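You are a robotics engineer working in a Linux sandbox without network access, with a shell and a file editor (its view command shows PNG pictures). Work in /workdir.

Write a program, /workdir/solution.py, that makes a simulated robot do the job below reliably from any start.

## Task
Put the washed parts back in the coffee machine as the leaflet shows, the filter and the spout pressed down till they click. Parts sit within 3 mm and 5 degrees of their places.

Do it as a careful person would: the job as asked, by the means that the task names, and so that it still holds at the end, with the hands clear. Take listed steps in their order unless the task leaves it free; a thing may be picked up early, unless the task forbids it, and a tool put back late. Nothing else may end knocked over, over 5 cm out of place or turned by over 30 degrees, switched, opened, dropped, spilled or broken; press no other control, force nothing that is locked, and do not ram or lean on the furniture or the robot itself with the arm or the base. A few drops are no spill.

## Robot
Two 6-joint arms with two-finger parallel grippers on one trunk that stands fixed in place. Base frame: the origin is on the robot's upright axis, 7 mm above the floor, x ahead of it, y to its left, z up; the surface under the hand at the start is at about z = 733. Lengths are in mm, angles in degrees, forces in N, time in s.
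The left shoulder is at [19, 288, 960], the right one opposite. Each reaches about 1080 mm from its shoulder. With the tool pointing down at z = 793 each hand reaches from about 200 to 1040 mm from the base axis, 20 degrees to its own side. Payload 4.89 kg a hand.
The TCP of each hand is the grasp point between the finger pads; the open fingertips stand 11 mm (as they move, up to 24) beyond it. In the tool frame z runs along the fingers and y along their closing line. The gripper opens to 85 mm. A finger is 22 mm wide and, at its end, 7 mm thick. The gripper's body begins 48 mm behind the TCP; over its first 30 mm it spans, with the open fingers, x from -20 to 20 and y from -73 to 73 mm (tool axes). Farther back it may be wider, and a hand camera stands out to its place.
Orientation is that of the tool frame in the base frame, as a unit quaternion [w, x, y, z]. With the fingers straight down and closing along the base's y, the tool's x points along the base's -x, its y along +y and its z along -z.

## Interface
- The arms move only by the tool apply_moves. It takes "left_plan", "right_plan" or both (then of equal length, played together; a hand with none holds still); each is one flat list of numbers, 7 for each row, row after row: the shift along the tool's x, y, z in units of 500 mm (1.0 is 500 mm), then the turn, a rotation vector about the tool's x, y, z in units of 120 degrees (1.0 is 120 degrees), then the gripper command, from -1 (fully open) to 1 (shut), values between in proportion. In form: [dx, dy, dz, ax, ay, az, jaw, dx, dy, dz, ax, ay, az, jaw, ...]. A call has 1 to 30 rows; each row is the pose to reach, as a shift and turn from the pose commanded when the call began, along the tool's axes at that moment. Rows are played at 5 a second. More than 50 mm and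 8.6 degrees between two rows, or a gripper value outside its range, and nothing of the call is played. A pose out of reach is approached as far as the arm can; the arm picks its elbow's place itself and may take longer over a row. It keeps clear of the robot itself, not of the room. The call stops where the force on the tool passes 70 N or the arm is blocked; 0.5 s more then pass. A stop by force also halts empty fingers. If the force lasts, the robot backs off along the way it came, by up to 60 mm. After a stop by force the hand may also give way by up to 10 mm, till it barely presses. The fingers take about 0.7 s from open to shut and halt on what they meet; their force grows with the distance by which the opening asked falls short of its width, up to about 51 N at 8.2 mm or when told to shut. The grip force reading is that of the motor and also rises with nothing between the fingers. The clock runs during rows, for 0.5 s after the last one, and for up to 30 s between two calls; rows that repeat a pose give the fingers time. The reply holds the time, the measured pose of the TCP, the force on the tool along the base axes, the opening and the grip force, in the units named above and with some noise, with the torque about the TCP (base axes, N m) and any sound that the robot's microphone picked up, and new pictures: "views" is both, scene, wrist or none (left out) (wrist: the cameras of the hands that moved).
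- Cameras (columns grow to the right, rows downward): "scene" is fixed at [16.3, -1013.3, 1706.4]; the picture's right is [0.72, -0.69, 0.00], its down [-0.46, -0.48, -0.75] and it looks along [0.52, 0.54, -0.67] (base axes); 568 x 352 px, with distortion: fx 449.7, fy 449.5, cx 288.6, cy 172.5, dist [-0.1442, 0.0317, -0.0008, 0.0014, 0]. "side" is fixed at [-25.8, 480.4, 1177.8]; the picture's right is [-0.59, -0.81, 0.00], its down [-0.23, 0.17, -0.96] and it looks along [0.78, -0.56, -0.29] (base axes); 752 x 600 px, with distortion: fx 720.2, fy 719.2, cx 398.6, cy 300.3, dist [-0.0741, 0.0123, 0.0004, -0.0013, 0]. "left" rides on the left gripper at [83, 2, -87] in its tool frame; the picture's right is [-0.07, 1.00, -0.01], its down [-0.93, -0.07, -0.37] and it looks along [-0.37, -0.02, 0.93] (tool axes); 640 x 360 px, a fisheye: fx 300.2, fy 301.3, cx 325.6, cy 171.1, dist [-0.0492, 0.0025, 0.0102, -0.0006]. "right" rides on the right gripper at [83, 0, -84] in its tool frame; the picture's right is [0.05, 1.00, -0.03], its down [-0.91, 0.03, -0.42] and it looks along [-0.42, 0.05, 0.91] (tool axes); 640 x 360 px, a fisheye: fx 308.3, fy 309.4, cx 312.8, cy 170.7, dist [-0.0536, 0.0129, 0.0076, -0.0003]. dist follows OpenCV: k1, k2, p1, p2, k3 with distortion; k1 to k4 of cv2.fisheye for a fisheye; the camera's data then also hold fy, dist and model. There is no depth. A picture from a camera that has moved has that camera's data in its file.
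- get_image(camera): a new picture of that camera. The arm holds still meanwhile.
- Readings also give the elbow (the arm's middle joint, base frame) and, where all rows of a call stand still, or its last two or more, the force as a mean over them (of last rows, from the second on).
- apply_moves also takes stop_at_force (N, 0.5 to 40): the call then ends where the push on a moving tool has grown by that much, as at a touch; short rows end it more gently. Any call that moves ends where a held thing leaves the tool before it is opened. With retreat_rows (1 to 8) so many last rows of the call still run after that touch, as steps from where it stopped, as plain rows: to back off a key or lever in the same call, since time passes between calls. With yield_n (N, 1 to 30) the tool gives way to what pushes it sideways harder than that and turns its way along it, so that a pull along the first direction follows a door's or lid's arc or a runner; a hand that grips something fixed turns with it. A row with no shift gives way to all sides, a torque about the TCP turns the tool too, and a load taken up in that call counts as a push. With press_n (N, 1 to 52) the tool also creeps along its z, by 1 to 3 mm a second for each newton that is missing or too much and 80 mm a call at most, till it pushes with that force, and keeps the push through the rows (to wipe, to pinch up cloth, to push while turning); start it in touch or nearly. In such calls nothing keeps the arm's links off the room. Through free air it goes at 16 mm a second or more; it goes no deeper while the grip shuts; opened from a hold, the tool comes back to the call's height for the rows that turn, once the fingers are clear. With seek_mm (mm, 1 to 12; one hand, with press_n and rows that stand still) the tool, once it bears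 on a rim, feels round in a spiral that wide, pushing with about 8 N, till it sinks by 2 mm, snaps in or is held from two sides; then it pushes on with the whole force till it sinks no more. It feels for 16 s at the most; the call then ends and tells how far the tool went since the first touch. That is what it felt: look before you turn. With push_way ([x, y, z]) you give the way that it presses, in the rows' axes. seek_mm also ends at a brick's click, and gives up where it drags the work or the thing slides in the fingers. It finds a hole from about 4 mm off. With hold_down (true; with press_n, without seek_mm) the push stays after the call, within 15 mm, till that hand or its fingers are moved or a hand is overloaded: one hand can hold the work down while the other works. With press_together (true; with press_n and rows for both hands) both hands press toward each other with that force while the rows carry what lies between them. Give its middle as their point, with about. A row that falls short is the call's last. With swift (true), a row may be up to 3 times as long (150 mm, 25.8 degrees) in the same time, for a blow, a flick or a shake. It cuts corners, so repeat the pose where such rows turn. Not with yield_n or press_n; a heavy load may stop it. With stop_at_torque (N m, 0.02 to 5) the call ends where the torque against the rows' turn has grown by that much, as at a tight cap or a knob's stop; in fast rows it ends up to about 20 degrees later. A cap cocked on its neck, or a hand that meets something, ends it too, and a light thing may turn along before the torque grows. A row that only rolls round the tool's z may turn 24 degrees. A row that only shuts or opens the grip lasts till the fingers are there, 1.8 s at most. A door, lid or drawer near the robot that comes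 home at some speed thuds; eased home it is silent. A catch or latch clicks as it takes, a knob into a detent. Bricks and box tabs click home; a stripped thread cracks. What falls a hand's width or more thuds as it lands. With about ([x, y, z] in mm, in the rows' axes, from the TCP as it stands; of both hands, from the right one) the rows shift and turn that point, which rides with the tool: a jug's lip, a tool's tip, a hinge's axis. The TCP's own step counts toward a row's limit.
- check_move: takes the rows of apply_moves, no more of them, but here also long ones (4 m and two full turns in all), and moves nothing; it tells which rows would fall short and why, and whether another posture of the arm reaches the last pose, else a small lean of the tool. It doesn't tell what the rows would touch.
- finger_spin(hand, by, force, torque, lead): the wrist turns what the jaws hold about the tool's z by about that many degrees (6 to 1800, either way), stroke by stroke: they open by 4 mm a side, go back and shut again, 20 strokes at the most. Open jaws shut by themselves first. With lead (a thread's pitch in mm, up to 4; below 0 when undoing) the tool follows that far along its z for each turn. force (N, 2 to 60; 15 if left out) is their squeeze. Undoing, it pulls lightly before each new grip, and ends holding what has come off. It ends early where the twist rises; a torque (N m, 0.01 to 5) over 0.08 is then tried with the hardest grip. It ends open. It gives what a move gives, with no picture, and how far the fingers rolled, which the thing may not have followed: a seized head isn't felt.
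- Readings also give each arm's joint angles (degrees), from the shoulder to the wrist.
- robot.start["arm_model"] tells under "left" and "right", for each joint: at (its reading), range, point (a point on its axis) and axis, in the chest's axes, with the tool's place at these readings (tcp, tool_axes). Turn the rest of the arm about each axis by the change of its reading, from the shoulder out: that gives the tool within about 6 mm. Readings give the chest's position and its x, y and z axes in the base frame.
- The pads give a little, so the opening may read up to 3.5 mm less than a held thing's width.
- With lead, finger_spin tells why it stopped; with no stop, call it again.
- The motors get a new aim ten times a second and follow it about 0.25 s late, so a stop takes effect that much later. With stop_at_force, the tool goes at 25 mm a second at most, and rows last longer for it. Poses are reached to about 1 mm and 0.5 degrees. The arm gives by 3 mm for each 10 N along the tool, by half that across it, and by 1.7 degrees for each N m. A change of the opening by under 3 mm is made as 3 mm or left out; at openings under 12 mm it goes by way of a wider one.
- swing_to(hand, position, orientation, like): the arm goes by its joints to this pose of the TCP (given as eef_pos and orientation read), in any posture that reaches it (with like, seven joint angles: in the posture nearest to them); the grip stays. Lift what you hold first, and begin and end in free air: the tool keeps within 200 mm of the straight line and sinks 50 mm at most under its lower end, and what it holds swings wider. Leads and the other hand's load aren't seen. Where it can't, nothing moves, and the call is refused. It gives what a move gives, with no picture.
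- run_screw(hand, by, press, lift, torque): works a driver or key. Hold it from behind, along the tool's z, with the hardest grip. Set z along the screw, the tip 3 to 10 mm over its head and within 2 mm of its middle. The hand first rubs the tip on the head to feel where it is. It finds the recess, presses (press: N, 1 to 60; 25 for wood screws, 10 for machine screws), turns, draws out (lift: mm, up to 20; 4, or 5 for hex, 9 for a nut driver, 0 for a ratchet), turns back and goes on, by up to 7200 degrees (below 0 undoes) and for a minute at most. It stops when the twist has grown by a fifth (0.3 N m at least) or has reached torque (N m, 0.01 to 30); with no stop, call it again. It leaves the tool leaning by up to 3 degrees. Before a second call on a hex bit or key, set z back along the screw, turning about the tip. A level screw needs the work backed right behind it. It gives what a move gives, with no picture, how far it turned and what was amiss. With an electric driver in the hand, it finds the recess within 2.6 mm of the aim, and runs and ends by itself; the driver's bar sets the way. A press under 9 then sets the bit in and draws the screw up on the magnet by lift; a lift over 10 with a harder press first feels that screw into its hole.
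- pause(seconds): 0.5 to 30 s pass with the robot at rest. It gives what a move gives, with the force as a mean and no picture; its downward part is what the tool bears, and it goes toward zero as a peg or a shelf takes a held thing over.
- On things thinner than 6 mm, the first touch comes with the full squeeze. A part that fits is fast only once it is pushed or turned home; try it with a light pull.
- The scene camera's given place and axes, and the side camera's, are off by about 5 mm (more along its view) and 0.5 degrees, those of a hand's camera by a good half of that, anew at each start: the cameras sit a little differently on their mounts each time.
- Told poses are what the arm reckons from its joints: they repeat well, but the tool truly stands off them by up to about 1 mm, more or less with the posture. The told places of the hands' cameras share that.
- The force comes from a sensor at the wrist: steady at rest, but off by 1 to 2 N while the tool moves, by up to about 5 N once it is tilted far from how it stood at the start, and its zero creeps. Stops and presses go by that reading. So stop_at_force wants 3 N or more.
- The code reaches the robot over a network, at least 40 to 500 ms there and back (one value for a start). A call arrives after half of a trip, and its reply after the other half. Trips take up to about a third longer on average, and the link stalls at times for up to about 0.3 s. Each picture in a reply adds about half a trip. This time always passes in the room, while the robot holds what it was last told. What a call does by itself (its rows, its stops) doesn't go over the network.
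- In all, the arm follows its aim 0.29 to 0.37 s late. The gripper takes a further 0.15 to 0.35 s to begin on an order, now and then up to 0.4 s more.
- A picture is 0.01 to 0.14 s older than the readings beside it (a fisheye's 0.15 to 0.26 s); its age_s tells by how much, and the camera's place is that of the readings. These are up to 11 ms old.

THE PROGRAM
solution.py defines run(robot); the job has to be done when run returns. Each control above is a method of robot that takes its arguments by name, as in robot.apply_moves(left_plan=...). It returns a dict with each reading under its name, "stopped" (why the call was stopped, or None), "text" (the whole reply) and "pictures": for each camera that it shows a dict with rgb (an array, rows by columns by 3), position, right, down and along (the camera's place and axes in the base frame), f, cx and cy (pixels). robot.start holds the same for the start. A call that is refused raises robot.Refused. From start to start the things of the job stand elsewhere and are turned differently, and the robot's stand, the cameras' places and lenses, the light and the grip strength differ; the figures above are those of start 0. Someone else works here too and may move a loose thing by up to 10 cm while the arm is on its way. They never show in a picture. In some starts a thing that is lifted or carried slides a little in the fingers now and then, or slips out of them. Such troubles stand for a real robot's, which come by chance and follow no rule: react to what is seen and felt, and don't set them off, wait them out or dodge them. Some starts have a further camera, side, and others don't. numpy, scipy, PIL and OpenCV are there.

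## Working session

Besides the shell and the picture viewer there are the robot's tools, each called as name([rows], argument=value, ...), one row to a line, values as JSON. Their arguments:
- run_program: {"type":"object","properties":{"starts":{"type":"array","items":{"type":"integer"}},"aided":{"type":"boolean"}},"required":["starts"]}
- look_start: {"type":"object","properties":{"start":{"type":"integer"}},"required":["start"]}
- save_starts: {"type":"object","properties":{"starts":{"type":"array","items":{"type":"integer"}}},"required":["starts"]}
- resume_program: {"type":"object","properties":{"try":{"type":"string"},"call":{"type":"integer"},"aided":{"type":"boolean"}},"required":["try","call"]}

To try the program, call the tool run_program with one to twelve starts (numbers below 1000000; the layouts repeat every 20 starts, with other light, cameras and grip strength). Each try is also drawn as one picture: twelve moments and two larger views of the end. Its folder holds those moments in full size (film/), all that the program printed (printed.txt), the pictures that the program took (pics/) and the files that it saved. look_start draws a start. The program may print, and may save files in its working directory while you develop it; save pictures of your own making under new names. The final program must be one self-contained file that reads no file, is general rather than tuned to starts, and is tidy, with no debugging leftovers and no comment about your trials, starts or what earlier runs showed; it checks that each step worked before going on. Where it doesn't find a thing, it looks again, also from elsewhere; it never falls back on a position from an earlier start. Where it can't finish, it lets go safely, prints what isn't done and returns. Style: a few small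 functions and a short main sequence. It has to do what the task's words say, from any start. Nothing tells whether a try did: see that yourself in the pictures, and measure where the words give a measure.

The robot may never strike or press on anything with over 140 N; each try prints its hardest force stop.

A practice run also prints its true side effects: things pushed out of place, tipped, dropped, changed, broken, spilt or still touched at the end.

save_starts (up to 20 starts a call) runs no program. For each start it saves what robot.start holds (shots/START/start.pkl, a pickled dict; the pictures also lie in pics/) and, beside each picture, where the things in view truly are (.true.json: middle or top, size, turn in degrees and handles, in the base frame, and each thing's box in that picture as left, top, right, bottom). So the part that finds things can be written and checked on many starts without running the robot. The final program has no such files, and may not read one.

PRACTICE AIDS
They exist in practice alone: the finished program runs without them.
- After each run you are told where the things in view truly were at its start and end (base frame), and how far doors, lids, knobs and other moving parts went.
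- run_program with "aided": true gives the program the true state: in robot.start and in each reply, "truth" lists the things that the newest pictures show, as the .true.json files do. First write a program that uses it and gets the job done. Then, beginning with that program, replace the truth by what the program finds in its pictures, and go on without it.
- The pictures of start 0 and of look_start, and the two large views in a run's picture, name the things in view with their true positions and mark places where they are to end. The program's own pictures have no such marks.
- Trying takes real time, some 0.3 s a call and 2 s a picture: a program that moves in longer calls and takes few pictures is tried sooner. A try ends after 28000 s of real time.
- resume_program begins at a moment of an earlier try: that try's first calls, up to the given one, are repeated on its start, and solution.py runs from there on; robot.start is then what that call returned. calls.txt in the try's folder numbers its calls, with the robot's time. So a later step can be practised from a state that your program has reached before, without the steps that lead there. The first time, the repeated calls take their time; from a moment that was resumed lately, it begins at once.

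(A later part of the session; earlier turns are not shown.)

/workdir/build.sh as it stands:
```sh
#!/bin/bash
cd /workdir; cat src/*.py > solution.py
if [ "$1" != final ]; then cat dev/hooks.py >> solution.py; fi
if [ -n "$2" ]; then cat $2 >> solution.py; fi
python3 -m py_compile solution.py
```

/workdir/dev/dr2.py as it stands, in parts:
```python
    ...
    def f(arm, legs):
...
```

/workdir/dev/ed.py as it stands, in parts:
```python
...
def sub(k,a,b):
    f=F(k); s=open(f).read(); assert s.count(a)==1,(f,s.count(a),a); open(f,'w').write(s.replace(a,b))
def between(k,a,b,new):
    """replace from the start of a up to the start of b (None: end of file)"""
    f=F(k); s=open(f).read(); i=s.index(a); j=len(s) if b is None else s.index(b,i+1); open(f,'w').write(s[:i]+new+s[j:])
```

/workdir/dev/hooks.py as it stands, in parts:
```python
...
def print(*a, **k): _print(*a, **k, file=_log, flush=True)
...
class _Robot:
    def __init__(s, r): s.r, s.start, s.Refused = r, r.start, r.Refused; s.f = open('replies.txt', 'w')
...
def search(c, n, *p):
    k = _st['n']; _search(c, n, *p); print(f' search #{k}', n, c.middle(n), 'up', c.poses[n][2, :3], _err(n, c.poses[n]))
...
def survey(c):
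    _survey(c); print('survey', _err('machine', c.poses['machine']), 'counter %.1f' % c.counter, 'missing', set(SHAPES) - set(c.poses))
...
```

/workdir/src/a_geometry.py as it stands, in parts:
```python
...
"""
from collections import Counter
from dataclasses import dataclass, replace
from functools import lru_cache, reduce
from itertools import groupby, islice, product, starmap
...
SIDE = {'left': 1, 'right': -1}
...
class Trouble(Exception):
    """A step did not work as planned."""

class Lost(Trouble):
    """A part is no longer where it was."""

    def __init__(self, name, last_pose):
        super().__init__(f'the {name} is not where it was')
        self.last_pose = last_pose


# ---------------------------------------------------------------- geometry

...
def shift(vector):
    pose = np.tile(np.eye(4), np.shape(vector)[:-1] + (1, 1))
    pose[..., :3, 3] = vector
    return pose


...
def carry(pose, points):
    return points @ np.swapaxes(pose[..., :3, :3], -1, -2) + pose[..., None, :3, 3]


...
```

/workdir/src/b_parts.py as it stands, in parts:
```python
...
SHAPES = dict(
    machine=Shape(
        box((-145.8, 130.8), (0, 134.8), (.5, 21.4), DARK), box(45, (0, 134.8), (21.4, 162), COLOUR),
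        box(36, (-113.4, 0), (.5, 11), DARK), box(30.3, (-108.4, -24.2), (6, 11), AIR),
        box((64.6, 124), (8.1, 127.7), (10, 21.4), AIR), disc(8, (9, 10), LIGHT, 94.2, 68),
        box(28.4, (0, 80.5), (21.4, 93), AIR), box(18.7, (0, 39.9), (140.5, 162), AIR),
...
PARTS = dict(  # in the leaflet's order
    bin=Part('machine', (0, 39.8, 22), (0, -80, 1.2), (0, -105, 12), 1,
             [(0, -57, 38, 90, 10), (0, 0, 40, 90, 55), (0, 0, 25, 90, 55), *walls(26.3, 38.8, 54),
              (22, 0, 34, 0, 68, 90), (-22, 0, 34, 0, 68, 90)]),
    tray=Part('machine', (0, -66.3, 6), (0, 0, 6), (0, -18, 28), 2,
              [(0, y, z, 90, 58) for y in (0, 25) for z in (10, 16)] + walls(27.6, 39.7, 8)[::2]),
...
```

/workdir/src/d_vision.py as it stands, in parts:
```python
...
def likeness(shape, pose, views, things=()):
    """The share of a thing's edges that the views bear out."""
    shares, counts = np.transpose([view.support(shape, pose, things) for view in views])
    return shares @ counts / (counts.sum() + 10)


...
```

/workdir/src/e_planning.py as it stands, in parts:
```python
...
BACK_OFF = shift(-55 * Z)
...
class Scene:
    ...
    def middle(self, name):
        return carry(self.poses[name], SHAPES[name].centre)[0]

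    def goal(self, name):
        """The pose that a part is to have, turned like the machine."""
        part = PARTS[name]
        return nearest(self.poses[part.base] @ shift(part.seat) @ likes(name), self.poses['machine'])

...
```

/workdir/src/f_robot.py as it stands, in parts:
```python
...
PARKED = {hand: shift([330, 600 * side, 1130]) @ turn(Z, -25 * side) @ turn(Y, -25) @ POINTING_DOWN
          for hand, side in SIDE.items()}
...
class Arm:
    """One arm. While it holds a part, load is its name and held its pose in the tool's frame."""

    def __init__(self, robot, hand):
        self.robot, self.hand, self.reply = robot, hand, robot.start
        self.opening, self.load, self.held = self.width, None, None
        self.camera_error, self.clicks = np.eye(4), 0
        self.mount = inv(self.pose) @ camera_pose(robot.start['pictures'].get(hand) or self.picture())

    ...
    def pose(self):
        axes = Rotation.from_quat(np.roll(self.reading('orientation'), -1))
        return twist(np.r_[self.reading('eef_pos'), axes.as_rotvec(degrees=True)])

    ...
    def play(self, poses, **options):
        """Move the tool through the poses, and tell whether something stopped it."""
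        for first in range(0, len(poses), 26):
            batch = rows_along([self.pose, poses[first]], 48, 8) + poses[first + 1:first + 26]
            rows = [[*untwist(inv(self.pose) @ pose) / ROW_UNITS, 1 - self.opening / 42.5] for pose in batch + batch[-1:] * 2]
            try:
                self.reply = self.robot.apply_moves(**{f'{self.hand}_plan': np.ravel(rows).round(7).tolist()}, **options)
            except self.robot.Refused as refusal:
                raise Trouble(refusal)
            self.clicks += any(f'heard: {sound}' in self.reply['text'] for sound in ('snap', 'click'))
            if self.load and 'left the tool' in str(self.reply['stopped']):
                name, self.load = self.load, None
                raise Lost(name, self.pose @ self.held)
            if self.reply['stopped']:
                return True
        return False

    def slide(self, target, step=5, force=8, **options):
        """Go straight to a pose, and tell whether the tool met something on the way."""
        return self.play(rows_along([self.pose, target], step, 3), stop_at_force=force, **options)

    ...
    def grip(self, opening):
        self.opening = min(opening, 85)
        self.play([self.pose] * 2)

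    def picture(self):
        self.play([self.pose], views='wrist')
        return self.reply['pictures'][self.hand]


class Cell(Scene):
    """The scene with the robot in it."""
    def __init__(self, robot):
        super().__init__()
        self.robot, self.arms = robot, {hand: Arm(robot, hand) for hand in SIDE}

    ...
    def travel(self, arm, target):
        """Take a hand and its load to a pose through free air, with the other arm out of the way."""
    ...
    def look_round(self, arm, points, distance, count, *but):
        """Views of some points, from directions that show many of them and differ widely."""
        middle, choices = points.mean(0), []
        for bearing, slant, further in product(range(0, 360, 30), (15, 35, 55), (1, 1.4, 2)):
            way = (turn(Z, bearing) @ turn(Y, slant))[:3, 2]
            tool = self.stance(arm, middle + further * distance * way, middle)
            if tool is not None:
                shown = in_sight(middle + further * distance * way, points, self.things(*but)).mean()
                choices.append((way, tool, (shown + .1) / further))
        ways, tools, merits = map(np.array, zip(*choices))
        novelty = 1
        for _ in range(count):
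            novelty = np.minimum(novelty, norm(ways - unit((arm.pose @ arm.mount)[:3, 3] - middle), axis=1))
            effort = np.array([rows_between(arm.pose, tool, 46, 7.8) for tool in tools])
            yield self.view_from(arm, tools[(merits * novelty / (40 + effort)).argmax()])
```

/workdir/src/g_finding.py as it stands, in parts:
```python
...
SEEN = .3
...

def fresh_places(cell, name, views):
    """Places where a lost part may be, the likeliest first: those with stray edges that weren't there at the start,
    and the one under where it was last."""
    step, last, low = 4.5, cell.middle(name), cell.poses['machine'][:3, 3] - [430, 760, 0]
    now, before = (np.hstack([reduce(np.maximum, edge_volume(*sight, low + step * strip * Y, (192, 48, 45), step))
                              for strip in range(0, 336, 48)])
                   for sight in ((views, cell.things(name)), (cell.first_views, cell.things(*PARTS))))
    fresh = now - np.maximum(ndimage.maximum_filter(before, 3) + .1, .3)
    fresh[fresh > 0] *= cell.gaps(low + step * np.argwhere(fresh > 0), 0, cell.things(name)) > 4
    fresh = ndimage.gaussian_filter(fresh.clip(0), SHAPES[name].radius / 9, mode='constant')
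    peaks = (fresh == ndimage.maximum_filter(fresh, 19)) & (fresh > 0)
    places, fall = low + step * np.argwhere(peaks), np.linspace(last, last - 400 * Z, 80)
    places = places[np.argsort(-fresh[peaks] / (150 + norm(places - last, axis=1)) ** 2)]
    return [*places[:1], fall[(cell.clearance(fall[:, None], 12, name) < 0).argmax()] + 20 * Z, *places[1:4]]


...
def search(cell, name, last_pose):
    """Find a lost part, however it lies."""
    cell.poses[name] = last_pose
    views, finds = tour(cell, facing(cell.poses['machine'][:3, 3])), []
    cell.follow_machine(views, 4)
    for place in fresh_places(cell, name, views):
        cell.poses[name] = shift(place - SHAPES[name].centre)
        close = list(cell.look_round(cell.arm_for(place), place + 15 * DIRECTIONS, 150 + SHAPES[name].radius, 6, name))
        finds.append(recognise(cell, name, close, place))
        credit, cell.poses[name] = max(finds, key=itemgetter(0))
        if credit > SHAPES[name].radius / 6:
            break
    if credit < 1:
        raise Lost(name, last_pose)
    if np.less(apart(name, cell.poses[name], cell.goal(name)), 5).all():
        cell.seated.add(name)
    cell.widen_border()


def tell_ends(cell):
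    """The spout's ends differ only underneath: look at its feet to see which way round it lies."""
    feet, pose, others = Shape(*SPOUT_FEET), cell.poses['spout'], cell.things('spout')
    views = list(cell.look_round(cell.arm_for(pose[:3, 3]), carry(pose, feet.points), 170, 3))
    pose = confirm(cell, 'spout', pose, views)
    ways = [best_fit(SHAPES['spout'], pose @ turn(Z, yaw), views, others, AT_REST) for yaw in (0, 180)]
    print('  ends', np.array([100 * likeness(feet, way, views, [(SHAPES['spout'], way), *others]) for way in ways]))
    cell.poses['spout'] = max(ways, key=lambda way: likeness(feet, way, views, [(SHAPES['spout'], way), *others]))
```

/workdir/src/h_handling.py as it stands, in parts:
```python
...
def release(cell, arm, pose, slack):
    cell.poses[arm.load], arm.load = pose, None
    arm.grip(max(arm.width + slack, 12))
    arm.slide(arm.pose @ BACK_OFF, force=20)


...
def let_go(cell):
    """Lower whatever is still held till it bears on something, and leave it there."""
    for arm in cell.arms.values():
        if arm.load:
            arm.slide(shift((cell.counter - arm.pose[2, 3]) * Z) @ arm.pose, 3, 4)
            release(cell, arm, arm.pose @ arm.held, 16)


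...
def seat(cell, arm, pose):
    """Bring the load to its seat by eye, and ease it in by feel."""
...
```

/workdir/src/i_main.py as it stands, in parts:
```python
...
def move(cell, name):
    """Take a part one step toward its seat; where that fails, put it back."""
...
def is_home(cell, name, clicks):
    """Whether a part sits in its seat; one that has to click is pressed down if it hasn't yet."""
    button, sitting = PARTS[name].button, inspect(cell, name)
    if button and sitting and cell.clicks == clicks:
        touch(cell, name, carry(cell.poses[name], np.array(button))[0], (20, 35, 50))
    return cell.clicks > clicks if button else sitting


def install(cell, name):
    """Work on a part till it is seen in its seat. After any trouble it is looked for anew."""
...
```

```bash
cd /workdir; cat src/h_handling.py src/i_main.py; echo ------; cat dev/hooks.py dev/dr2.py; echo -----; cat dev/dry.py
```

```text
# ---------------------------------------------------------------- handling

AT_REST = (2.5, 2.5, .7, .3, .3, 3)
SLIPPED = (.6, .6, 3, 1, 1, .7)
IN_SEAT = (.5, .5, .01, .01, .01, .5)
ASKEW = (2.5, 2.5, 3, 6, 6, 6)


def touch(cell, name, point, forces=()):
    """Set shut fingertips down on a point of a thing and press with each force in turn till it clicks; gives the
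    height at which they came to bear."""
    shut = Hold(0, 0, 0, 0, 0)
    choices = [Grasp(pad_pose(shut, lean, flip, on_corner=True), shut, 0) for lean in range(0, 60, 5) for flip in (0, 180)]
    poses = shift(point) @ turn(Z, np.arange(0, 360, 10))
    station = Station(choices, poses, LIFT @ poses, slack=0)
    station.check(cell, name, .5)
    side, index, k = np.unravel_index(station.costs.argmin(), station.costs.shape)
    if np.isinf(station.costs.min()):
        raise Trouble(f'no way to press on the {name}')
    arm, tool, clicks = cell.arms[list(SIDE)[side]], poses[k] @ choices[index].pose, cell.clicks
    arm.opening = 0
    cell.travel(arm, LIFT @ tool)
    arm.slide(shift(5 * Z) @ tool) or arm.slide(shift(-10 * Z) @ tool, 1, 3)
    height = (arm.pose @ inv(choices[index].pose))[2, 3]
    for force in forces:
        if cell.clicks == clicks:
            arm.press(-Z, force)
    arm.slide(LIFT @ LIFT @ arm.pose, force=30)
    return height


def confirm(cell, name, pose, views):
    """The pose of a loose part as the views show it; the last one has to bear it out."""
    shape, things = SHAPES[name], cell.things(name)
    pose = best_fit(shape, pose, views, things, AT_REST)
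    if likeness(shape, pose, views[-1:], things) < SEEN:
        raise Lost(name, cell.poses[name])
    cell.poses[name] = pose
    return pose


def pick(cell, arm, name, step):
    """Close in on a part, making sure at each stage that it is still there, and grip it."""
    grasp, pose = step.grasp, step.taken
    arm.opening = min(85, grasp.width + step.slack)
    cell.travel(arm, pose @ grasp.pose @ BACK_OFF)
    view = cell.view(arm)
    tool = confirm(cell, name, pose, [view]) @ grasp.pose
    try:
        if arm.slide(tool @ shift(-35 * Z)) or arm.slide(tool, force=6):
            raise Lost(name, cell.poses[name])
        tool = confirm(cell, name, pose, [view, cell.view(arm)]) @ grasp.pose
        arm.slide(tool)
        arm.grip(0)
        if abs(arm.width - grasp.width) > min(4, grasp.width - 1):
            raise Lost(name, cell.poses[name])
    except Trouble:
        arm.grip(max(arm.width + 6, grasp.width + step.slack))
        arm.slide(arm.pose @ BACK_OFF, force=30)
        raise
    arm.load, arm.held = name, twist(untwist(inv(arm.pose) @ tool) * [1, 0, 1, 0, 1, 0]) @ inv(grasp.pose)
    cell.seated.discard(name)
    del cell.poses[name]


def bring(cell, arm, pose):
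    """Lift the load and carry it to a pose."""
    arm.slide(LIFT @ arm.pose, force=20)
    cell.travel(arm, pose @ inv(arm.held))


def release(cell, arm, pose, slack):
    cell.poses[arm.load], arm.load = pose, None
    arm.grip(max(arm.width + slack, 12))
    arm.slide(arm.pose @ BACK_OFF, force=20)


def set_down(cell, arm, pose):
    """Put the load on the counter, and see that it stays."""
    name = arm.load
    bring(cell, arm, LIFT @ pose)
    arm.slide(shift(-6 * Z) @ pose @ inv(arm.held), 1, 3)
    release(cell, arm, pose, 16)
    confirm(cell, name, pose, [cell.view(arm)])


def let_go(cell):
    """Lower whatever is still held till it bears on something, and leave it there."""
    for arm in cell.arms.values():
        if arm.load:
            arm.slide(shift((cell.counter - arm.pose[2, 3]) * Z) @ arm.pose, 3, 4)
            release(cell, arm, arm.pose @ arm.held, 16)


def aim(cell, arm, gripped):
    """Take a view, and see in it where the machine stands and whether the load has slid since it was gripped."""
    view, shape, firm = cell.view(arm), SHAPES[arm.load], arm.pose @ gripped
    cell.follow_machine([view], 1.5, [(shape, firm)])
    slid = best_fit(shape, shift(-4 * Z) @ firm, [view], cell.things(), SLIPPED, shift(arm.pose[:3, 3]))
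    gain = likeness(shape, slid, [view], cell.things()) - likeness(shape, firm, [view], cell.things())
    arm.held = inv(arm.pose) @ (slid if gain > .03 else firm)


def ease_in(arm, target, out, depth):
    """Move the load into its seat, feeling for the way if need be. Tell whether it is within the seat's depth; one
    that is felt to be held in may seem to stand prouder, as it can have slid in the fingers."""
    def proud():
        return (arm.pose @ arm.held - target)[:3, 3] @ out

    beyond = shift(-(proud() + 4) * out) @ arm.pose
    if out @ Z < .5:
        arm.slide(beyond, 2, 4.5, yield_n=2)
        return proud() < 4
    arm.slide(beyond, 2, 7)
    held_in = proud() > 2 and arm.press(-out, 10, seek_mm=4)
    return proud() < max(depth - 3, 8 if held_in else 2)


def withdraw(arm, pose, out):
    """Draw the load straight out of its seat, as far as a pose."""
    arm.slide(shift(max(0, (pose - arm.pose @ arm.held)[:3, 3] @ out) * out) @ arm.pose, force=20)


def seat(cell, arm, pose):
    """Bring the load to its seat by eye, and ease it in by feel."""
    name, part, gripped, axes = arm.load, PARTS[arm.load], arm.held, cell.poses['machine'][:3, :3]
    entry, mouth = np.array([part.entry, part.mouth]) @ axes.T - (pose - cell.goal(name))[:3, 3]
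    out, local = axes @ unit(np.array(part.mouth)).round(), inv(cell.poses['machine']) @ pose
    if norm(np.cross((arm.pose @ arm.held - pose)[:3, 3], out)) < 6:
        withdraw(arm, shift(mouth) @ pose, out)
    bring(cell, arm, shift(entry) @ pose)
    for higher in (0, 3, -3):
        aim(cell, arm, gripped)
        target = cell.poses['machine'] @ local
        arm.slide(shift(mouth + 11 * out + higher * Z) @ target @ inv(arm.held), force=5)
        if ease_in(arm, target, out, mouth @ out):
            cell.seated.add(name)
            return release(cell, arm, cell.goal(name), 7)
        withdraw(arm, shift(entry - 5 * out) @ target, out)
        arm.slide(shift(entry) @ target @ inv(arm.held))
    raise Trouble(f'the {name} does not go in')


def sits(cell, name, views):
    """Whether the views show a part in its seat; its pose is set to what they show."""
    cell.follow_machine(views, 4)
    shape, goal, things = SHAPES[name], cell.goal(name), cell.things(name)
    seen = best_fit(shape, goal, views, things, ASKEW)
    if likeness(shape, seen, views, things) < .25:
        raise Lost(name, cell.poses[name])
    well = np.less(apart(name, seen, goal), (3, 4.5)).all()
    cell.poses[name] = fit(shape, goal, views, things, IN_SEAT, reaches=(3, 2)) if well else seen
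    return well


def inspect(cell, name):
    """Whether a part sits in its seat, seen from three sides, and from more where these leave a doubt."""
    arm = max(cell.arms.values(), key=lambda arm: norm(arm.pose - PARKED[arm.hand]))
    views = [cell.view(arm)]
    for view in cell.look_round(arm, carry(cell.goal(name), SHAPES[name].points), 170, 4, name):
        views.append(view)
        if len(views) % 2 and sits(cell, name, views):
            return True
    return False


# ---------------------------------------------------------------- the job

def move(cell, name):
    """Take a part one step toward its seat; where that fails, put it back."""
    if name == 'spout' and name not in cell.seated:
        tell_ends(cell)
    step = plan(cell, name)
    arm = cell.arms[step.hand]
    pick(cell, arm, name, step)
    try:
        (seat if step.final else set_down)(cell, arm, step.put)
    finally:
        if arm.load:
            set_down(cell, arm, step.taken)


def is_home(cell, name, clicks):
    """Whether a part sits in its seat; one that has to click is pressed down if it hasn't yet."""
    button, sitting = PARTS[name].button, inspect(cell, name)
    if button and sitting and cell.clicks == clicks:
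        touch(cell, name, carry(cell.poses[name], np.array(button))[0], (20, 35, 50))
    return cell.clicks > clicks if button else sitting


def install(cell, name):
    """Work on a part till it is seen in its seat. After any trouble it is looked for anew."""
    last_pose, clicks = cell.goal(name), cell.clicks
    for _ in range(14):
        try:
            if name not in cell.poses:
                let_go(cell)
                search(cell, name, cell.poses.get(name, last_pose))
            if name in cell.seated and is_home(cell, name, clicks):
                return
            move(cell, name)
        except Trouble as trouble:
            print(trouble)
            last_pose = cell.poses.pop(name, getattr(trouble, 'last_pose', last_pose))
            cell.seated.discard(name)
    raise Trouble(f'the {name} could not be put in')


def run(robot):
    cell = Cell(robot)
    survey(cell)
    for name in PARTS:
        try:
            install(cell, name)
        except Trouble as trouble:
            print('GIVEN UP', trouble)
            break
    cell.park()
------
# appended to development builds: logging only
import pickle as _pk, time as _tm, sys as _sys, traceback as _tb
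np.set_printoptions(precision=1, suppress=True, linewidth=200)
_log = open('log.txt', 'w'); _print = print; _st = dict(n=0, k=0, t=0, truth={})
def print(*a, **k): _print(*a, **k, file=_log, flush=True)
_NAMES = dict(bin='capsule bin', tray='drip tray', grid='cup grid', tank='water tank', filter='water filter', tank_lid='tank lid', jug='milk frother jug', whisk='frother whisk', frother_lid='frother lid', holder='capsule holder', spout='coffee spout', machine='coffee machine')
class _Robot:
    def __init__(s, r): s.r, s.start, s.Refused = r, r.start, r.Refused; s.f = open('replies.txt', 'w')
    def apply_moves(s, **k):
        t0 = _tm.time(); r = s.r.apply_moves(**k); _st['k'] += _tm.time() - t0; _st['n'] += 1; _st['t'] = r['time']; h = 'left' if 'left_plan' in k else 'right'
        if r.get('truth'): _st['truth'] = {t['name']: t for t in r['truth']}
        who = '/'.join(f.name for f in _tb.extract_stack()[-5:-2])
        extra = [l for l in r['text'].split('\n') if not l.startswith(('left_', 'right_', 'time', 'chest', 'left joints', 'right joints')) and 'joints allow' not in l]
        _print(_st['n'], r['time'], '(%.1f)' % (_tm.time() - t0), who, {a: b for a, b in k.items() if 'plan' not in a}, r[h + '_eef_pos'], 'F', r[h + '_contact_force'], 'w', r[h + '_grip_width'], 'elbow', r[h + '_joint angles'][3], *extra, file=s.f, flush=True)
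        for l in extra:
            if 'heard' in l or 'left the tool' in l or 'its limit' in l: print(f' [#{_st["n"]} {l[:60]}]')
        return r
def _state(c): return dict(poses=dict(c.poses), counter=c.counter, footholds=c.footholds, border=c.border, other={k: v for k, v in vars(c).items() if k not in ('tries', 'robot', 'arms', 'view_from', 'first_views', 'views')}, arms={h: {k: v for k, v in vars(a).items() if k not in ('robot', 'reply')} for h, a in c.arms.items()})
_view = Cell.view
def _v(c, arm):
    v = _view(c, arm)
    _pk.dump(dict(_state(c), pic=v.picture, hand=arm.hand, pose=v.pose, tools={h: (a.width, a.pose) for h, a in c.arms.items()}, truth=_st['truth'], who='/'.join(f.name for f in _tb.extract_stack()[-4:-1])), open(f'v{_st["n"]:04d}.pkl', 'wb'))
    return v
Cell.view = _v
_plan = plan
def plan(c, n):
    _pk.dump(_state(c), open(f's{_st["n"]:04d}.pkl', 'wb')); r = _plan(c, n); h, g, sl, a, b, last = r; tl = lambda T: round(np.degrees(np.arccos(np.clip(-(T @ g.pose)[2, 2], -1, 1))))
    print(f'#{_st["n"]} t{_st["t"]:.0f} {n} {h} {'*' * (sl < 16)}w{g.width} tilt {tl(a)}>{tl(b)}', 'seat' if last is True else b[:3, 3].round()); return r
_search = search
def search(c, n, *p):
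    k = _st['n']; _search(c, n, *p); print(f' search #{k}', n, c.middle(n), 'up', c.poses[n][2, :3], _err(n, c.poses[n]))
def _err(n, P):
    t = _st['truth'].get(_NAMES[n])
    if not t: return ''
    return f"ERR {(carry(P, SHAPES[n].centre)[0] - t['centre']) @ P[:3, :3]} tilt {np.degrees(np.arccos(np.clip(P[2, 2], -1, 1))):.0f}/{t['tilt']}"
_recognise = recognise
def recognise(c, n, V, p):
    r = _recognise(c, n, V, p); print(f'  rec #{_st["n"]}', carry(inv(c.poses['machine']), p)[0].round(), 'C %.1f' % r[0]); return r
_aim = aim
def aim(c, a, g):
    M = c.poses['machine']; _aim(c, a, g); h = a.held; _st['aim'] = f' #{_st["n"]} slid {(a.pose @ h - a.pose @ g)[2, 3]:.1f} M {untwist(inv(M) @ c.poses["machine"])[:2]} ' + _err(a.load, a.pose @ h)
_ease_in = ease_in
def ease_in(a, target, out, depth):
    n = _st['n']; r = _ease_in(a, target, out, depth); print(_st['aim'], 'in' if r else 'FAIL', 'SEEK' * ('first touch' in a.reply['text']), untwist(inv(target) @ a.pose @ a.held)[:3]); return r
_sits = sits
def sits(c, n, V):
    r = _sits(c, n, V); S = SHAPES[n]; P = best_fit(S, c.goal(n), V, c.things(n), ASKEW)
    print(' sits' if r else ' ASKEW', np.array(apart(n, P, c.goal(n))), '%.2f' % likeness(S, P, V, c.things(n)), _err(n, c.goal(n))); return r
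_survey = survey
def survey(c):
    _survey(c); print('survey', _err('machine', c.poses['machine']), 'counter %.1f' % c.counter, 'missing', set(SHAPES) - set(c.poses))
_run = run
def run(robot):
    t0 = _tm.time()
    try: _run(_Robot(robot))
    except Exception: print(_tb.format_exc()[-900:])
    print('calls', _st['n'], 'sim', _st['t'], 'real', round(_tm.time() - t0), 'in calls', round(_st['k']))
def _run(robot):
    """practice: let each chosen part go once on its way, and see whether the program recovers"""
    import os
    k = int(os.getcwd().split('start')[-1]); rng = np.random.default_rng(k)
    LOW = ['bin', 'tray', 'grid', 'tank', 'jug']; todo = set(LOW if k // 100 % 2 == 0 else set(PARTS) - set(LOW))
    c = Cell(robot); survey(c); follow = Arm.follow
    def f(arm, legs):
        n = arm.load
        if n in todo:
            P = [arm.pose]
            for leg in legs: P += rows_along([P[-1], *leg], 20, 7.5, 3)
            H = np.array([carry(T @ arm.held, SHAPES[n].points)[:, 2].min() - c.counter for T in P]); ok = np.flatnonzero((H > (22 if n in LOW else 45)) & (H < 125))
            if len(ok):
                j = rng.choice(ok); todo.discard(n); arm.play(P[1:max(2, j - 1)]); arm.load = None; arm.opening = min(85, arm.width + 12); arm.play((P + P[-1:] * 3)[max(j - 1, 1):j + 3])
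                print(f'DROP #{_st["n"]}', n, 'h', H[j].round(), 'of', H.max().round()); raise Lost(n, arm.pose @ arm.held)
        follow(arm, legs)
    Arm.follow = f
    for n in PARTS:
        try: install(c, n)
        except Trouble as e:
            print('GIVEN UP', e)
            if n in LOW: break
    c.park()
-----
"""whole-job dry run of the built solution.py on a kinematic stand-in with mocked vision; catches coding errors"""
import sys,os,pickle,numpy as np,shutil
from p1 import scene_of,calibrated,B
s=int(sys.argv[1]); sc=scene_of(s%20); V=calibrated(s%20)[1]
g={'__name__':'x'}; shutil.rmtree('/tmp/dry',True); os.makedirs(f'/tmp/dry/start{s}'); os.chdir(f'/tmp/dry/start{s}')
src=open('/workdir/solution.py').read().split('# appended to development'); exec(compile(src[0],'/workdir/solution.py','exec'),g)
from scipy.spatial.transform import Rotation
from numpy.linalg import inv,norm
twist,untwist=g['twist'],g['untwist']; S=dict(w=0); truth=dict(sc.poses)
class R:
    class Refused(Exception): pass
    start=pickle.load(open(f'/workdir/shots/{s%20}/start.pkl','rb')); st=dict(start)
    def apply_moves(s,**k):
        h='left' if 'left_plan' in k else 'right'; rows=np.reshape(k[h+'_plan'],(-1,7)); assert len(rows)<=30 and np.isfinite(rows).all() and abs(rows[:,6]).max()<=1
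        P=np.array([np.eye(4),*twist(rows[:,:6]*g['ROW_UNITS'])]); D=np.array([untwist(inv(a)@b) for a,b in zip(P,P[1:])])
        assert norm(D[:,:3],axis=1).max()<50 and norm(D[:,3:],axis=1).max()<8.6
        import json; json.dumps(k)
        T=B.read_pose(s.st,h)@P[-1]; s.st=dict(s.st); s.st[h+'_eef_pos']=T[:3,3]; s.st[h+'_orientation']=np.roll(Rotation.from_matrix(T[:3,:3]).as_quat(),1); s.st['stopped']=None; s.st['text']='heard: snap'*(k.get('press_n',0)>30)
        s.st[h+'_grip_width']=max(S['w'],(1-rows[-1,6])*42.5); s.st['time']+=len(rows)/5
        return s.st
def survey(c): c.park(); c.poses,c.counter,c.first_views=dict(sc.poses),sc.counter,V; c.widen_border()
def plan(c,n,p=g['plan']): r=p(c,n); S['w']=r.grasp.width; return r
def best_fit(shape,pose,*a,f=g['best_fit'],**k): f(shape,pose,*a,**k); return pose
g.update(survey=survey,plan=plan,best_fit=best_fit,likeness=lambda *a:.7,fresh_places=lambda c,n,v:[truth[n][:3,3]],recognise=lambda c,n,*a:(20,truth[n]))
g['fit']=lambda shape,pose,*a,**k:pose
if len(src)>1: exec('#'+src[1],g)
g['run'](R())
if len(src)>1: print(*[l[:110] for l in open('log.txt').read().split('\n') if not l.startswith(('#',' sits',' #',' search','  rec','  ends',' ['))][-14:],sep='\n')
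```

```bash
cd /workdir; head -30 /tmp/dry/start122/log.txt | cut -c1-200; sed -n 88,104p /tmp/dry/start122/replies.txt | cut -c1-200; cat dev/ed.py dev/ev.sh dev/rp.sh dev/sv.py; cat dev/p1.py | head -40
```

```text
survey  counter 734.9 missing set()
#2 t7 bin left w10 tilt 10>10 seat
 #12 slid -0.0 M [0. 0.]  in  [0.  4.  1.2]
 sits [0. 0.] 0.70 
#23 t52 tray right w58 tilt 0>0 seat
 #35 slid 0.0 M [0. 0.]  in  [ 0. -0. -4.]
 sits [0. 0.] 0.70 
#45 t99 grid right w58 tilt 0>0 seat
 #57 slid 0.0 M [0. 0.]  in  [-0.  0. -4.]
 sits [0. 0.] 0.70 
#67 t148 tank right w3 tilt 10>10 seat
 #78 slid 0.0 M [0. 0.]  in  [-0. -0. -4.]
 sits [0. 0.] 0.70 
#88 t192 filter left w34 tilt 30>60 [ 760. -125.  735.]
DROP #101 filter h 68.0 of 93.0
the filter is not where it was
no clear way
no clear way
no clear way
no clear way
no clear way
no clear way
no clear way
no clear way
no clear way
no clear way
no clear way
no clear way
no clear way
GIVEN UP the filter could not be put in
88 191.59999999999988 (0.0) _v/view/picture {'views': 'wrist'} [ 930.4 -102.3  938.8] F [0.0, 0.0, 0.0] w 85.0 elbow 86.3 
89 197.19999999999987 (0.0) travel/f/follow {} [ 364.7 -619.9 1155.8] F [0.0, 0.0, 0.0] w 85.0 elbow 86.3 
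90 198.39999999999986 (0.0) travel/f/follow {} [ 330. -600. 1130.] F [0.0, 0.0, 0.0] w 85.0 elbow 86.3 
91 202.19999999999987 (0.0) travel/f/follow {} [677.6 413.4 810. ] F [0.0, 0.0, 0.0] w 50.0000005 elbow 81.9 
92 202.79999999999987 (0.0) _v/view/picture {'views': 'wrist'} [677.6 413.4 810. ] F [0.0, 0.0, 0.0] w 50.0000005 elbow 81.9 
93 204.19999999999987 (0.0) move/pick/slide {'stop_at_force': 8} [687.5 415.  792.7] F [0.0, 0.0, 0.0] w 50.0000005 elbow 81.9 
94 206.19999999999987 (0.0) move/pick/slide {'stop_at_force': 6} [704.8 417.7 762.3] F [0.0, 0.0, 0.0] w 50.0000005 elbow 81.9 
95 206.79999999999987 (0.0) _v/view/picture {'views': 'wrist'} [704.8 417.7 762.3] F [0.0, 0.0, 0.0] w 50.0000005 elbow 81.9 
96 207.39999999999986 (0.0) move/pick/slide {'stop_at_force': 8} [704.8 417.7 762.3] F [0.0, 0.0, 0.0] w 50.0000005 elbow 81.9 
97 208.19999999999987 (0.0) move/pick/grip {} [704.8 417.7 762.3] F [0.0, 0.0, 0.0] w 34 elbow 81.9 
98 209.59999999999988 (0.0) set_down/bring/slide {'stop_at_force': 20} [704.8 417.7 782.3] F [0.0, 0.0, 0.0] w 34 elbow 81.9 
99 215.19999999999987 (0.0) bring/travel/f {} [763.7 258.  845.9] F [0.0, 0.0, 0.0] w 34 elbow 81.9 
100 215.79999999999987 (0.0) bring/travel/f {} [769.  253.1 845.4] F [0.0, 0.0, 0.0] w 34 elbow 81.9 
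101 216.99999999999986 (0.0) bring/travel/f {} [784.7 238.6 827.9] F [0.0, 0.0, 0.0] w 45.999998250000004 elbow 81.9 
102 221.59999999999985 (0.0) travel/f/follow {} [ 330.  600. 1130.] F [0.0, 0.0, 0.0] w 58 elbow 81.9 
103 227.19999999999985 (0.0) travel/f/follow {} [ 948.7 -189.2  816.4] F [0.0, 0.0, 0.0] w 74.00000125 elbow 86.3 
104 227.79999999999984 (0.0) _v/view/picture {'views': 'wrist'} [ 948.7 -189.2  816.4] F [0.0, 0.0, 0.0] w 74.00000125 elbow 86.3 
import glob
def F(k): return glob.glob(f'/workdir/src/{k}_*.py')[0] if len(k)==1 else '/workdir/'+k
def sub(k,a,b):
    f=F(k); s=open(f).read(); assert s.count(a)==1,(f,s.count(a),a); open(f,'w').write(s.replace(a,b))
def between(k,a,b,new):
    """replace from the start of a up to the start of b (None: end of file)"""
    f=F(k); s=open(f).read(); i=s.index(a); j=len(s) if b is None else s.index(b,i+1); open(f,'w').write(s[:i]+new+s[j:])
#!/bin/bash
# only the eventful lines of logs
for d in /workdir/runs/$1; do echo "== ${d##*/}"; awk '/^#/{h=$0; p=0; next} /^ sits|heard: snap|^survey.*set\(\)|^  ends/{next} /^ #.* in  \[/{next} /^ #.* in SEEK/{s++; next} {if(!p&&h)print h; p=1; if($0!=l)print; l=$0} END{print "seeks",s+0}' $d/log.txt | sed -E 's/stopped in row [0-9]+ \((left|right) hand\): the held thing left.*/DROP]/; s/ real .*//' | /workdir/dev/sq.sh | cut -c1-${2:-150} | head -${3:-40}; done
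#!/bin/bash
awk -v a=$2 -v b=$3 '$1>=a && $1<=b' /workdir/runs/$1/replies.txt | sed -E "s/ \([0-9.]+\)//; s/stop_at_force/saf/; s/\{'views': 'wrist'\}//; s/\((left|right) hand\)//; s/the force on the tool changed.*/guard/; s/'push_way': \[[^]]*\]//; s/[{}',]//g; s/; the commanded.*//" | cut -c1-${4:-200}
"""sv.py RUN scale call call ... : saved views with the believed outlines (green; load in red)"""
from off import *
ims=[]; z=float(sys.argv[2])
for k in map(int,sys.argv[3:]):
    d,v=load_view(sys.argv[1],abs(k)); im=cv2.resize(gam(v.picture['rgb'],.6),None,fx=z,fy=z,interpolation=cv2.INTER_CUBIC)
    it=[(SHAPES[n],T,(0,255,0)) for n,T in d['poses'].items()]+[(SHAPES[a['load']],d['tools'][h][1]@a['held'],(255,0,0)) for h,a in d['arms'].items() if a['load']]
    for S,T,col in it*(k>0):
        for p in (v.outline(S,T,[x[:2] for x in it if x[0] is not S])[1]+.5)*z-.5: cv2.circle(im,tuple(int(round(x*16)) for x in p),int(4*z),col,-1,cv2.LINE_AA,4)
    ims.append(lab(im,f"{k} {d['who'][-24:]}"))
sheet(ims,max(1,min(len(ims),int(3/z))),'a.png')
from off import *
import os,off
def scene_of(s):
    d=pickle.load(open(glob.glob(f'/workdir/runs/0[01]?_start{s}/survey.pkl')[0],'rb')); M,err=pickle.load(open(f'/workdir/dev/cal_{s}.pkl','rb'))
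    sc=Scene(); sc.poses={n:true_pose(n,d['truth'][NAMES[n]]) for n in PARTS}; sc.counter=M[2,3]; sc.poses['machine']=M
    for n in PARTS: sc.poses[n][2,3]+=sc.counter-carry(sc.poses[n],SHAPES[n].points)[:,2].min()
    L=d['truth']['coffee machine leaflet']; sc.poses['leaflet']=shift(L['centre'])@turn(Z,L['yaw'])@turn(X,-30)@shift([0,-15,-160])
    sc.widen_border()
    return sc
tilt=lambda T: round(np.degrees(np.arccos(np.clip(-T[2,2],-1,1))))
def plot(sc,n,loads):
    im=np.full((300,520,3),255,np.uint8); F=inv(facing(sc.poses['machine'][:3,3])); px=lambda p:np.int32(np.c_[260-carry(F,p)[:,1]*.45,(1130-carry(F,p)[:,0])*.45])
    for S,T in sc.things():
        for p in px(carry(T,S.points)): cv2.circle(im,p,0,(0,0,0),-1)
    for T in loads:
        P=carry(T,SHAPES[n].points); h=P[:,2].min()-sc.counter
        cv2.polylines(im,[cv2.convexHull(px(P))],True,(0,200,0) if h<22 else (255,160,0) if h<60 else (255,0,0))
    return lab(im,n)
if __name__=='__main__':
  for s in map(int,sys.argv[1:]):
    sc=scene_of(s); t0=time.time(); out=[]; at=dict(PARKED); ims=[]
    for n in PARTS:
        o=n[:6]+':'
        try:
            for k in range(4):
                h,g,sl,a,b,last=plan(sc,n); o+='*'*(sl<16)+f'{h[0].upper()}{g.width}/{tilt(a@g.pose)}'+(f'>{tilt(b@g.pose)}' if tilt(a@g.pose)!=tilt(b@g.pose) else '')
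                route(sc,h,at[h],a@g.pose@BACK_OFF,hand_balls(min(85,g.width+16)))
                P=carry(inv(g.pose),SHAPES[n].points[::3]); del sc.poses[n]
                legs=low_route(sc,h,LIFT@a@g.pose,(shift(sc.goal(n)[:3,:3]@PARTS[n].entry) if last else LIFT)@b@g.pose,np.vstack([hand_balls(g.width),np.c_[P,0*P[:,0]]]),carry(inv(g.pose),SHAPES[n].centre)[0])
                T=np.vstack(legs); H=carry(T,P)[...,2].min(1)-sc.counter
                o+=('!high' if len(legs[0])>1 else '')+'(%d)'%H.max(); ims.append(plot(sc,n,T[::3]@inv(g.pose)))
                at=dict(PARKED); at[h]=b@g.pose@BACK_OFF; sc.poses[n]=b
                if last: break
        except Trouble as e: o+='!!'+str(e)[:8]; sc.poses[n]=sc.goal(n); at=dict(PARKED)
        if '*' in o or '!' in o or os.environ.get('ALL'): out.append(o)
    print(s,*out,round(time.time()-t0),flush=True); sheet(ims,3,'a.png')
import resource; print(resource.getrusage(0).ru_maxrss//1000,"MB") if __name__=="__main__" else 0
```

```bash
cd /workdir; grep -h "left the tool" runs/01[89]*/replies.txt | cut -c1-130 | head -12; cd dev; cat > /tmp/e.py <<'EOF'
from ed import *
between('a','class Lost(Trouble)','# ---------------------------------------------------------------- geometry','')
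sub('a','from collections import Counter\n','from collections import Counter\nfrom contextlib import suppress\n')
sub('f','''    def __init__(self, robot, hand):
        self.robot, self.hand, self.reply = robot, hand, robot.start''','''    def __init__(self, robot, hand, scene):
        self.robot, self.hand, self.scene, self.reply = robot, hand, scene, robot.start''')
sub('f','''                name, self.load = self.load, None
                raise Lost(name, self.pose @ self.held)
''','''                self.release(self.pose @ self.held)
                raise Trouble('it slipped out of the fingers')
''')
sub('f','''    def picture(self):''','''    def release(self, pose, slack=16):
        """Leave the load at a pose, and draw the open hand back."""
        self.scene.poses[self.load], self.load = pose, None
        self.grip(max(self.width + slack, 12))
        self.slide(self.pose @ BACK_OFF, force=20)

    def picture(self):''')
sub('f','self.robot, self.arms = robot, {hand: Arm(robot, hand) for hand in SIDE}','self.arms, self.first_views = {hand: Arm(robot, hand, self) for hand in SIDE}, []')
sub('f','''        ways, tools, merits = map(np.array, zip(*choices))
''','''        if not choices:
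            raise Trouble('no place to look from')
        ways, tools, merits = map(np.array, zip(*choices))
''')
sub('g','def fresh_places(cell, name, views):','def fresh_places(cell, name, views, last):')
sub('g','step, last, low = 4.5, cell.middle(name), cell.poses','step, low = 4.5, cell.poses')
sub('g','''    cell.poses[name] = last_pose
    views, finds''','''    views, finds''')
sub('g','in fresh_places(cell, name, views):','in fresh_places(cell, name, views, carry(last_pose, SHAPES[name].centre)[0]):')
sub('g','''        raise Lost(name, last_pose)''','''        cell.poses[name] = last_pose
        raise Trouble('it was not found')''')
sub('g','''    print('  ends', np.array([100 * likeness(feet, way, views, [(SHAPES['spout'], way), *others]) for way in ways]))
''','')
sub('h','''things) < SEEN:
        raise Lost(name, cell.poses[name])''','''things) < SEEN:
        raise Trouble('it is not where it was')''')
sub('h','''force=6):
            raise Lost(name, cell.poses[name])''','''force=6):
            raise Trouble('the fingers met something')''')
sub('h','''grasp.width - 1):
            raise Lost(name, cell.poses[name])''','''grasp.width - 1):
            raise Trouble('the grip missed it')''')
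sub('h','''< .25:
        raise Lost(name, cell.poses[name])''','''< .25:
        raise Trouble('it is not in its seat')''')
between('h','def release(','def set_down','')
sub('h','release(cell, arm, pose, 16)','arm.release(pose)')
sub('h','release(cell, arm, cell.goal(name), 7)','arm.release(cell.goal(name), 7)')
between('h','def let_go(','def aim','''def clear_hands(cell):
    """Lower whatever is still held till it bears on something, leave it there, and park the arms."""
    for arm in cell.arms.values():
        with suppress(Trouble):
            if arm.load:
                arm.slide(shift((cell.counter - arm.pose[2, 3]) * Z) @ arm.pose, 3, 4)
                arm.release(arm.pose @ arm.held)
        with suppress(Trouble):
            cell.travel(arm, PARKED[arm.hand])


''')
between('i','def install',None,'''def install(cell, name):
    """Work on a part till it is seen in its seat. After any trouble it is looked for anew."""
    last_pose, clicks, reason = cell.goal(name), cell.clicks, 'it does not stay'
    for _ in range(14):
        try:
            if name not in cell.poses:
                search(cell, name, last_pose)
            if name in cell.seated and is_home(cell, name, clicks):
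                return
            move(cell, name)
        except Trouble as trouble:
            clear_hands(cell)
            last_pose, reason = cell.poses.pop(name, last_pose), trouble
            cell.seated.discard(name)
    raise Trouble(f'the {name} is not in its seat: {reason}')


def run(robot):
    cell, to_do = Cell(robot), list(PARTS)
    try:
        survey(cell)
        for name in PARTS:
            install(cell, name)
            to_do.remove(name)
        for name in 'grid', 'tank_lid', 'frother_lid', 'holder':  # these lie loose on top: see that they stayed
            install(cell, name)
    except Trouble as trouble:
        print(f'Stopped, as {trouble}. Not put in: {to_do}')
    finally:
        clear_hands(cell)
''')
sub('dev/hooks.py',"if k not in ('robot', 'reply')}","if k not in ('robot', 'reply', 'scene')}")
sub('dev/hooks.py',"_survey = survey","""def _ti(s, why): Exception.__init__(s, why); print(f' !#{_st["n"]}', str(why)[:100], '@' + '/'.join(f.name for f in _tb.extract_stack()[-4:-1]))
Trouble.__init__ = _ti
_survey = survey""")
sub('dev/dr2.py',"raise Lost(n, arm.pose @ arm.held)","arm.load = n; arm.release(arm.pose @ arm.held, 0); raise Trouble('dropped')")
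sub('dev/dry.py',"lambda c,n,v:","lambda c,n,v,l:")
EOF
PYTHONPATH=. python3 /tmp/e.py; cd ..; grep -n "Lost\|\.robot\b" src/*.py | cut -c1-140; ./build.sh dev dev/dr2.py; cd dev; sed -i "s#shutil.rmtree('/tmp/dry',True)#shutil.rmtree(f'/tmp/dry/start{s}',True)#" dry.py; (OMP_NUM_THREADS=1 python3 dry.py 122 > /tmp/d1.txt 2>&1 & OMP_NUM_THREADS=1 python3 dry.py 237 > /tmp/d2.txt 2>&1; wait); cat /tmp/d1.txt /tmp/d2.txt
```

```text
373 1080.1 (1.1) seat/travel/follow {} [651.2, 83.6, 869.5] F [-1.2, 0.4, -0.4] w 6.3 elbow 88.4 heard: thud stops so far: 1, the 
47 148.6 (1.5) set_down/travel/follow {} [956.0, 331.6, 873.2] F [0.0, 0.6, -0.1] w 0.0 elbow 19.1 stopped in row 5 (left hand): t
222 656.9 (3.6) set_down/travel/follow {} [826.1, 100.9, 862.9] F [0.9, 0.8, 0.1] w 56.4 elbow 52.2 stopped in row 11 (left hand):
412 1244.3 (1.9) seat/travel/follow {} [855.2, 135.7, 933.1] F [-0.4, -1.8, -0.9] w 0.0 elbow 36.1 stopped in row 9 (right hand): 
100 305.9 (1.3) seat/travel/follow {} [574.4, -701.6, 812.0] F [-0.8, 0.4, -0.6] w 0.0 elbow 108.2 stopped in row 5 (right hand): 
310 981.8 (2.1) bring/travel/follow {} [883.2, 76.4, 983.0] F [-1.9, 2.0, -0.9] w 0.0 elbow 71.1 heard: thud stopped in row 8 (lef
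241 812.0 (3.3) bring/travel/follow {} [785.3, -161.7, 919.6] F [0.3, 0.3, -0.4] w 42.0 elbow 65.2 heard: thud stopped in row 5 (r
src/f_robot.py:31:        self.robot, self.hand, self.scene, self.reply = robot, hand, scene, robot.start
src/f_robot.py:54:                self.reply = self.robot.apply_moves(**{f'{self.hand}_plan': np.ravel(rows).round(7).tolist()}, **options)
src/f_robot.py:55:            except self.robot.Refused as refusal:
DROP #101 filter h 68.0 of 93.0
 !#103 dropped @bring/travel/f
DROP #202 tank_lid h 106.0 of 160.0
 !#204 dropped @bring/travel/f
DROP #301 whisk h 50.0 of 130.0
 !#303 dropped @bring/travel/f
DROP #378 frother_lid h 70.0 of 130.0
 !#380 dropped @bring/travel/f
DROP #457 holder h 75.0 of 190.0
 !#459 dropped @bring/travel/f
DROP #543 spout h 60.0 of 190.0
 !#545 dropped @bring/travel/f
calls 627 sim 1266.7999999999984 real 58 in calls 0

survey  counter 735.5 missing set()
DROP #12 bin h 34.0 of 34.0
 !#14 dropped @bring/travel/f
DROP #89 tray h 42.0 of 50.0
 !#91 dropped @bring/travel/f
DROP #167 grid h 40.0 of 50.0
 !#169 dropped @bring/travel/f
DROP #243 tank h 27.0 of 50.0
 !#245 dropped @bring/travel/f
DROP #399 jug h 50.0 of 50.0
 !#401 dropped @bring/travel/f
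calls 580 sim 1141.8000000000004 real 55 in calls 0
```

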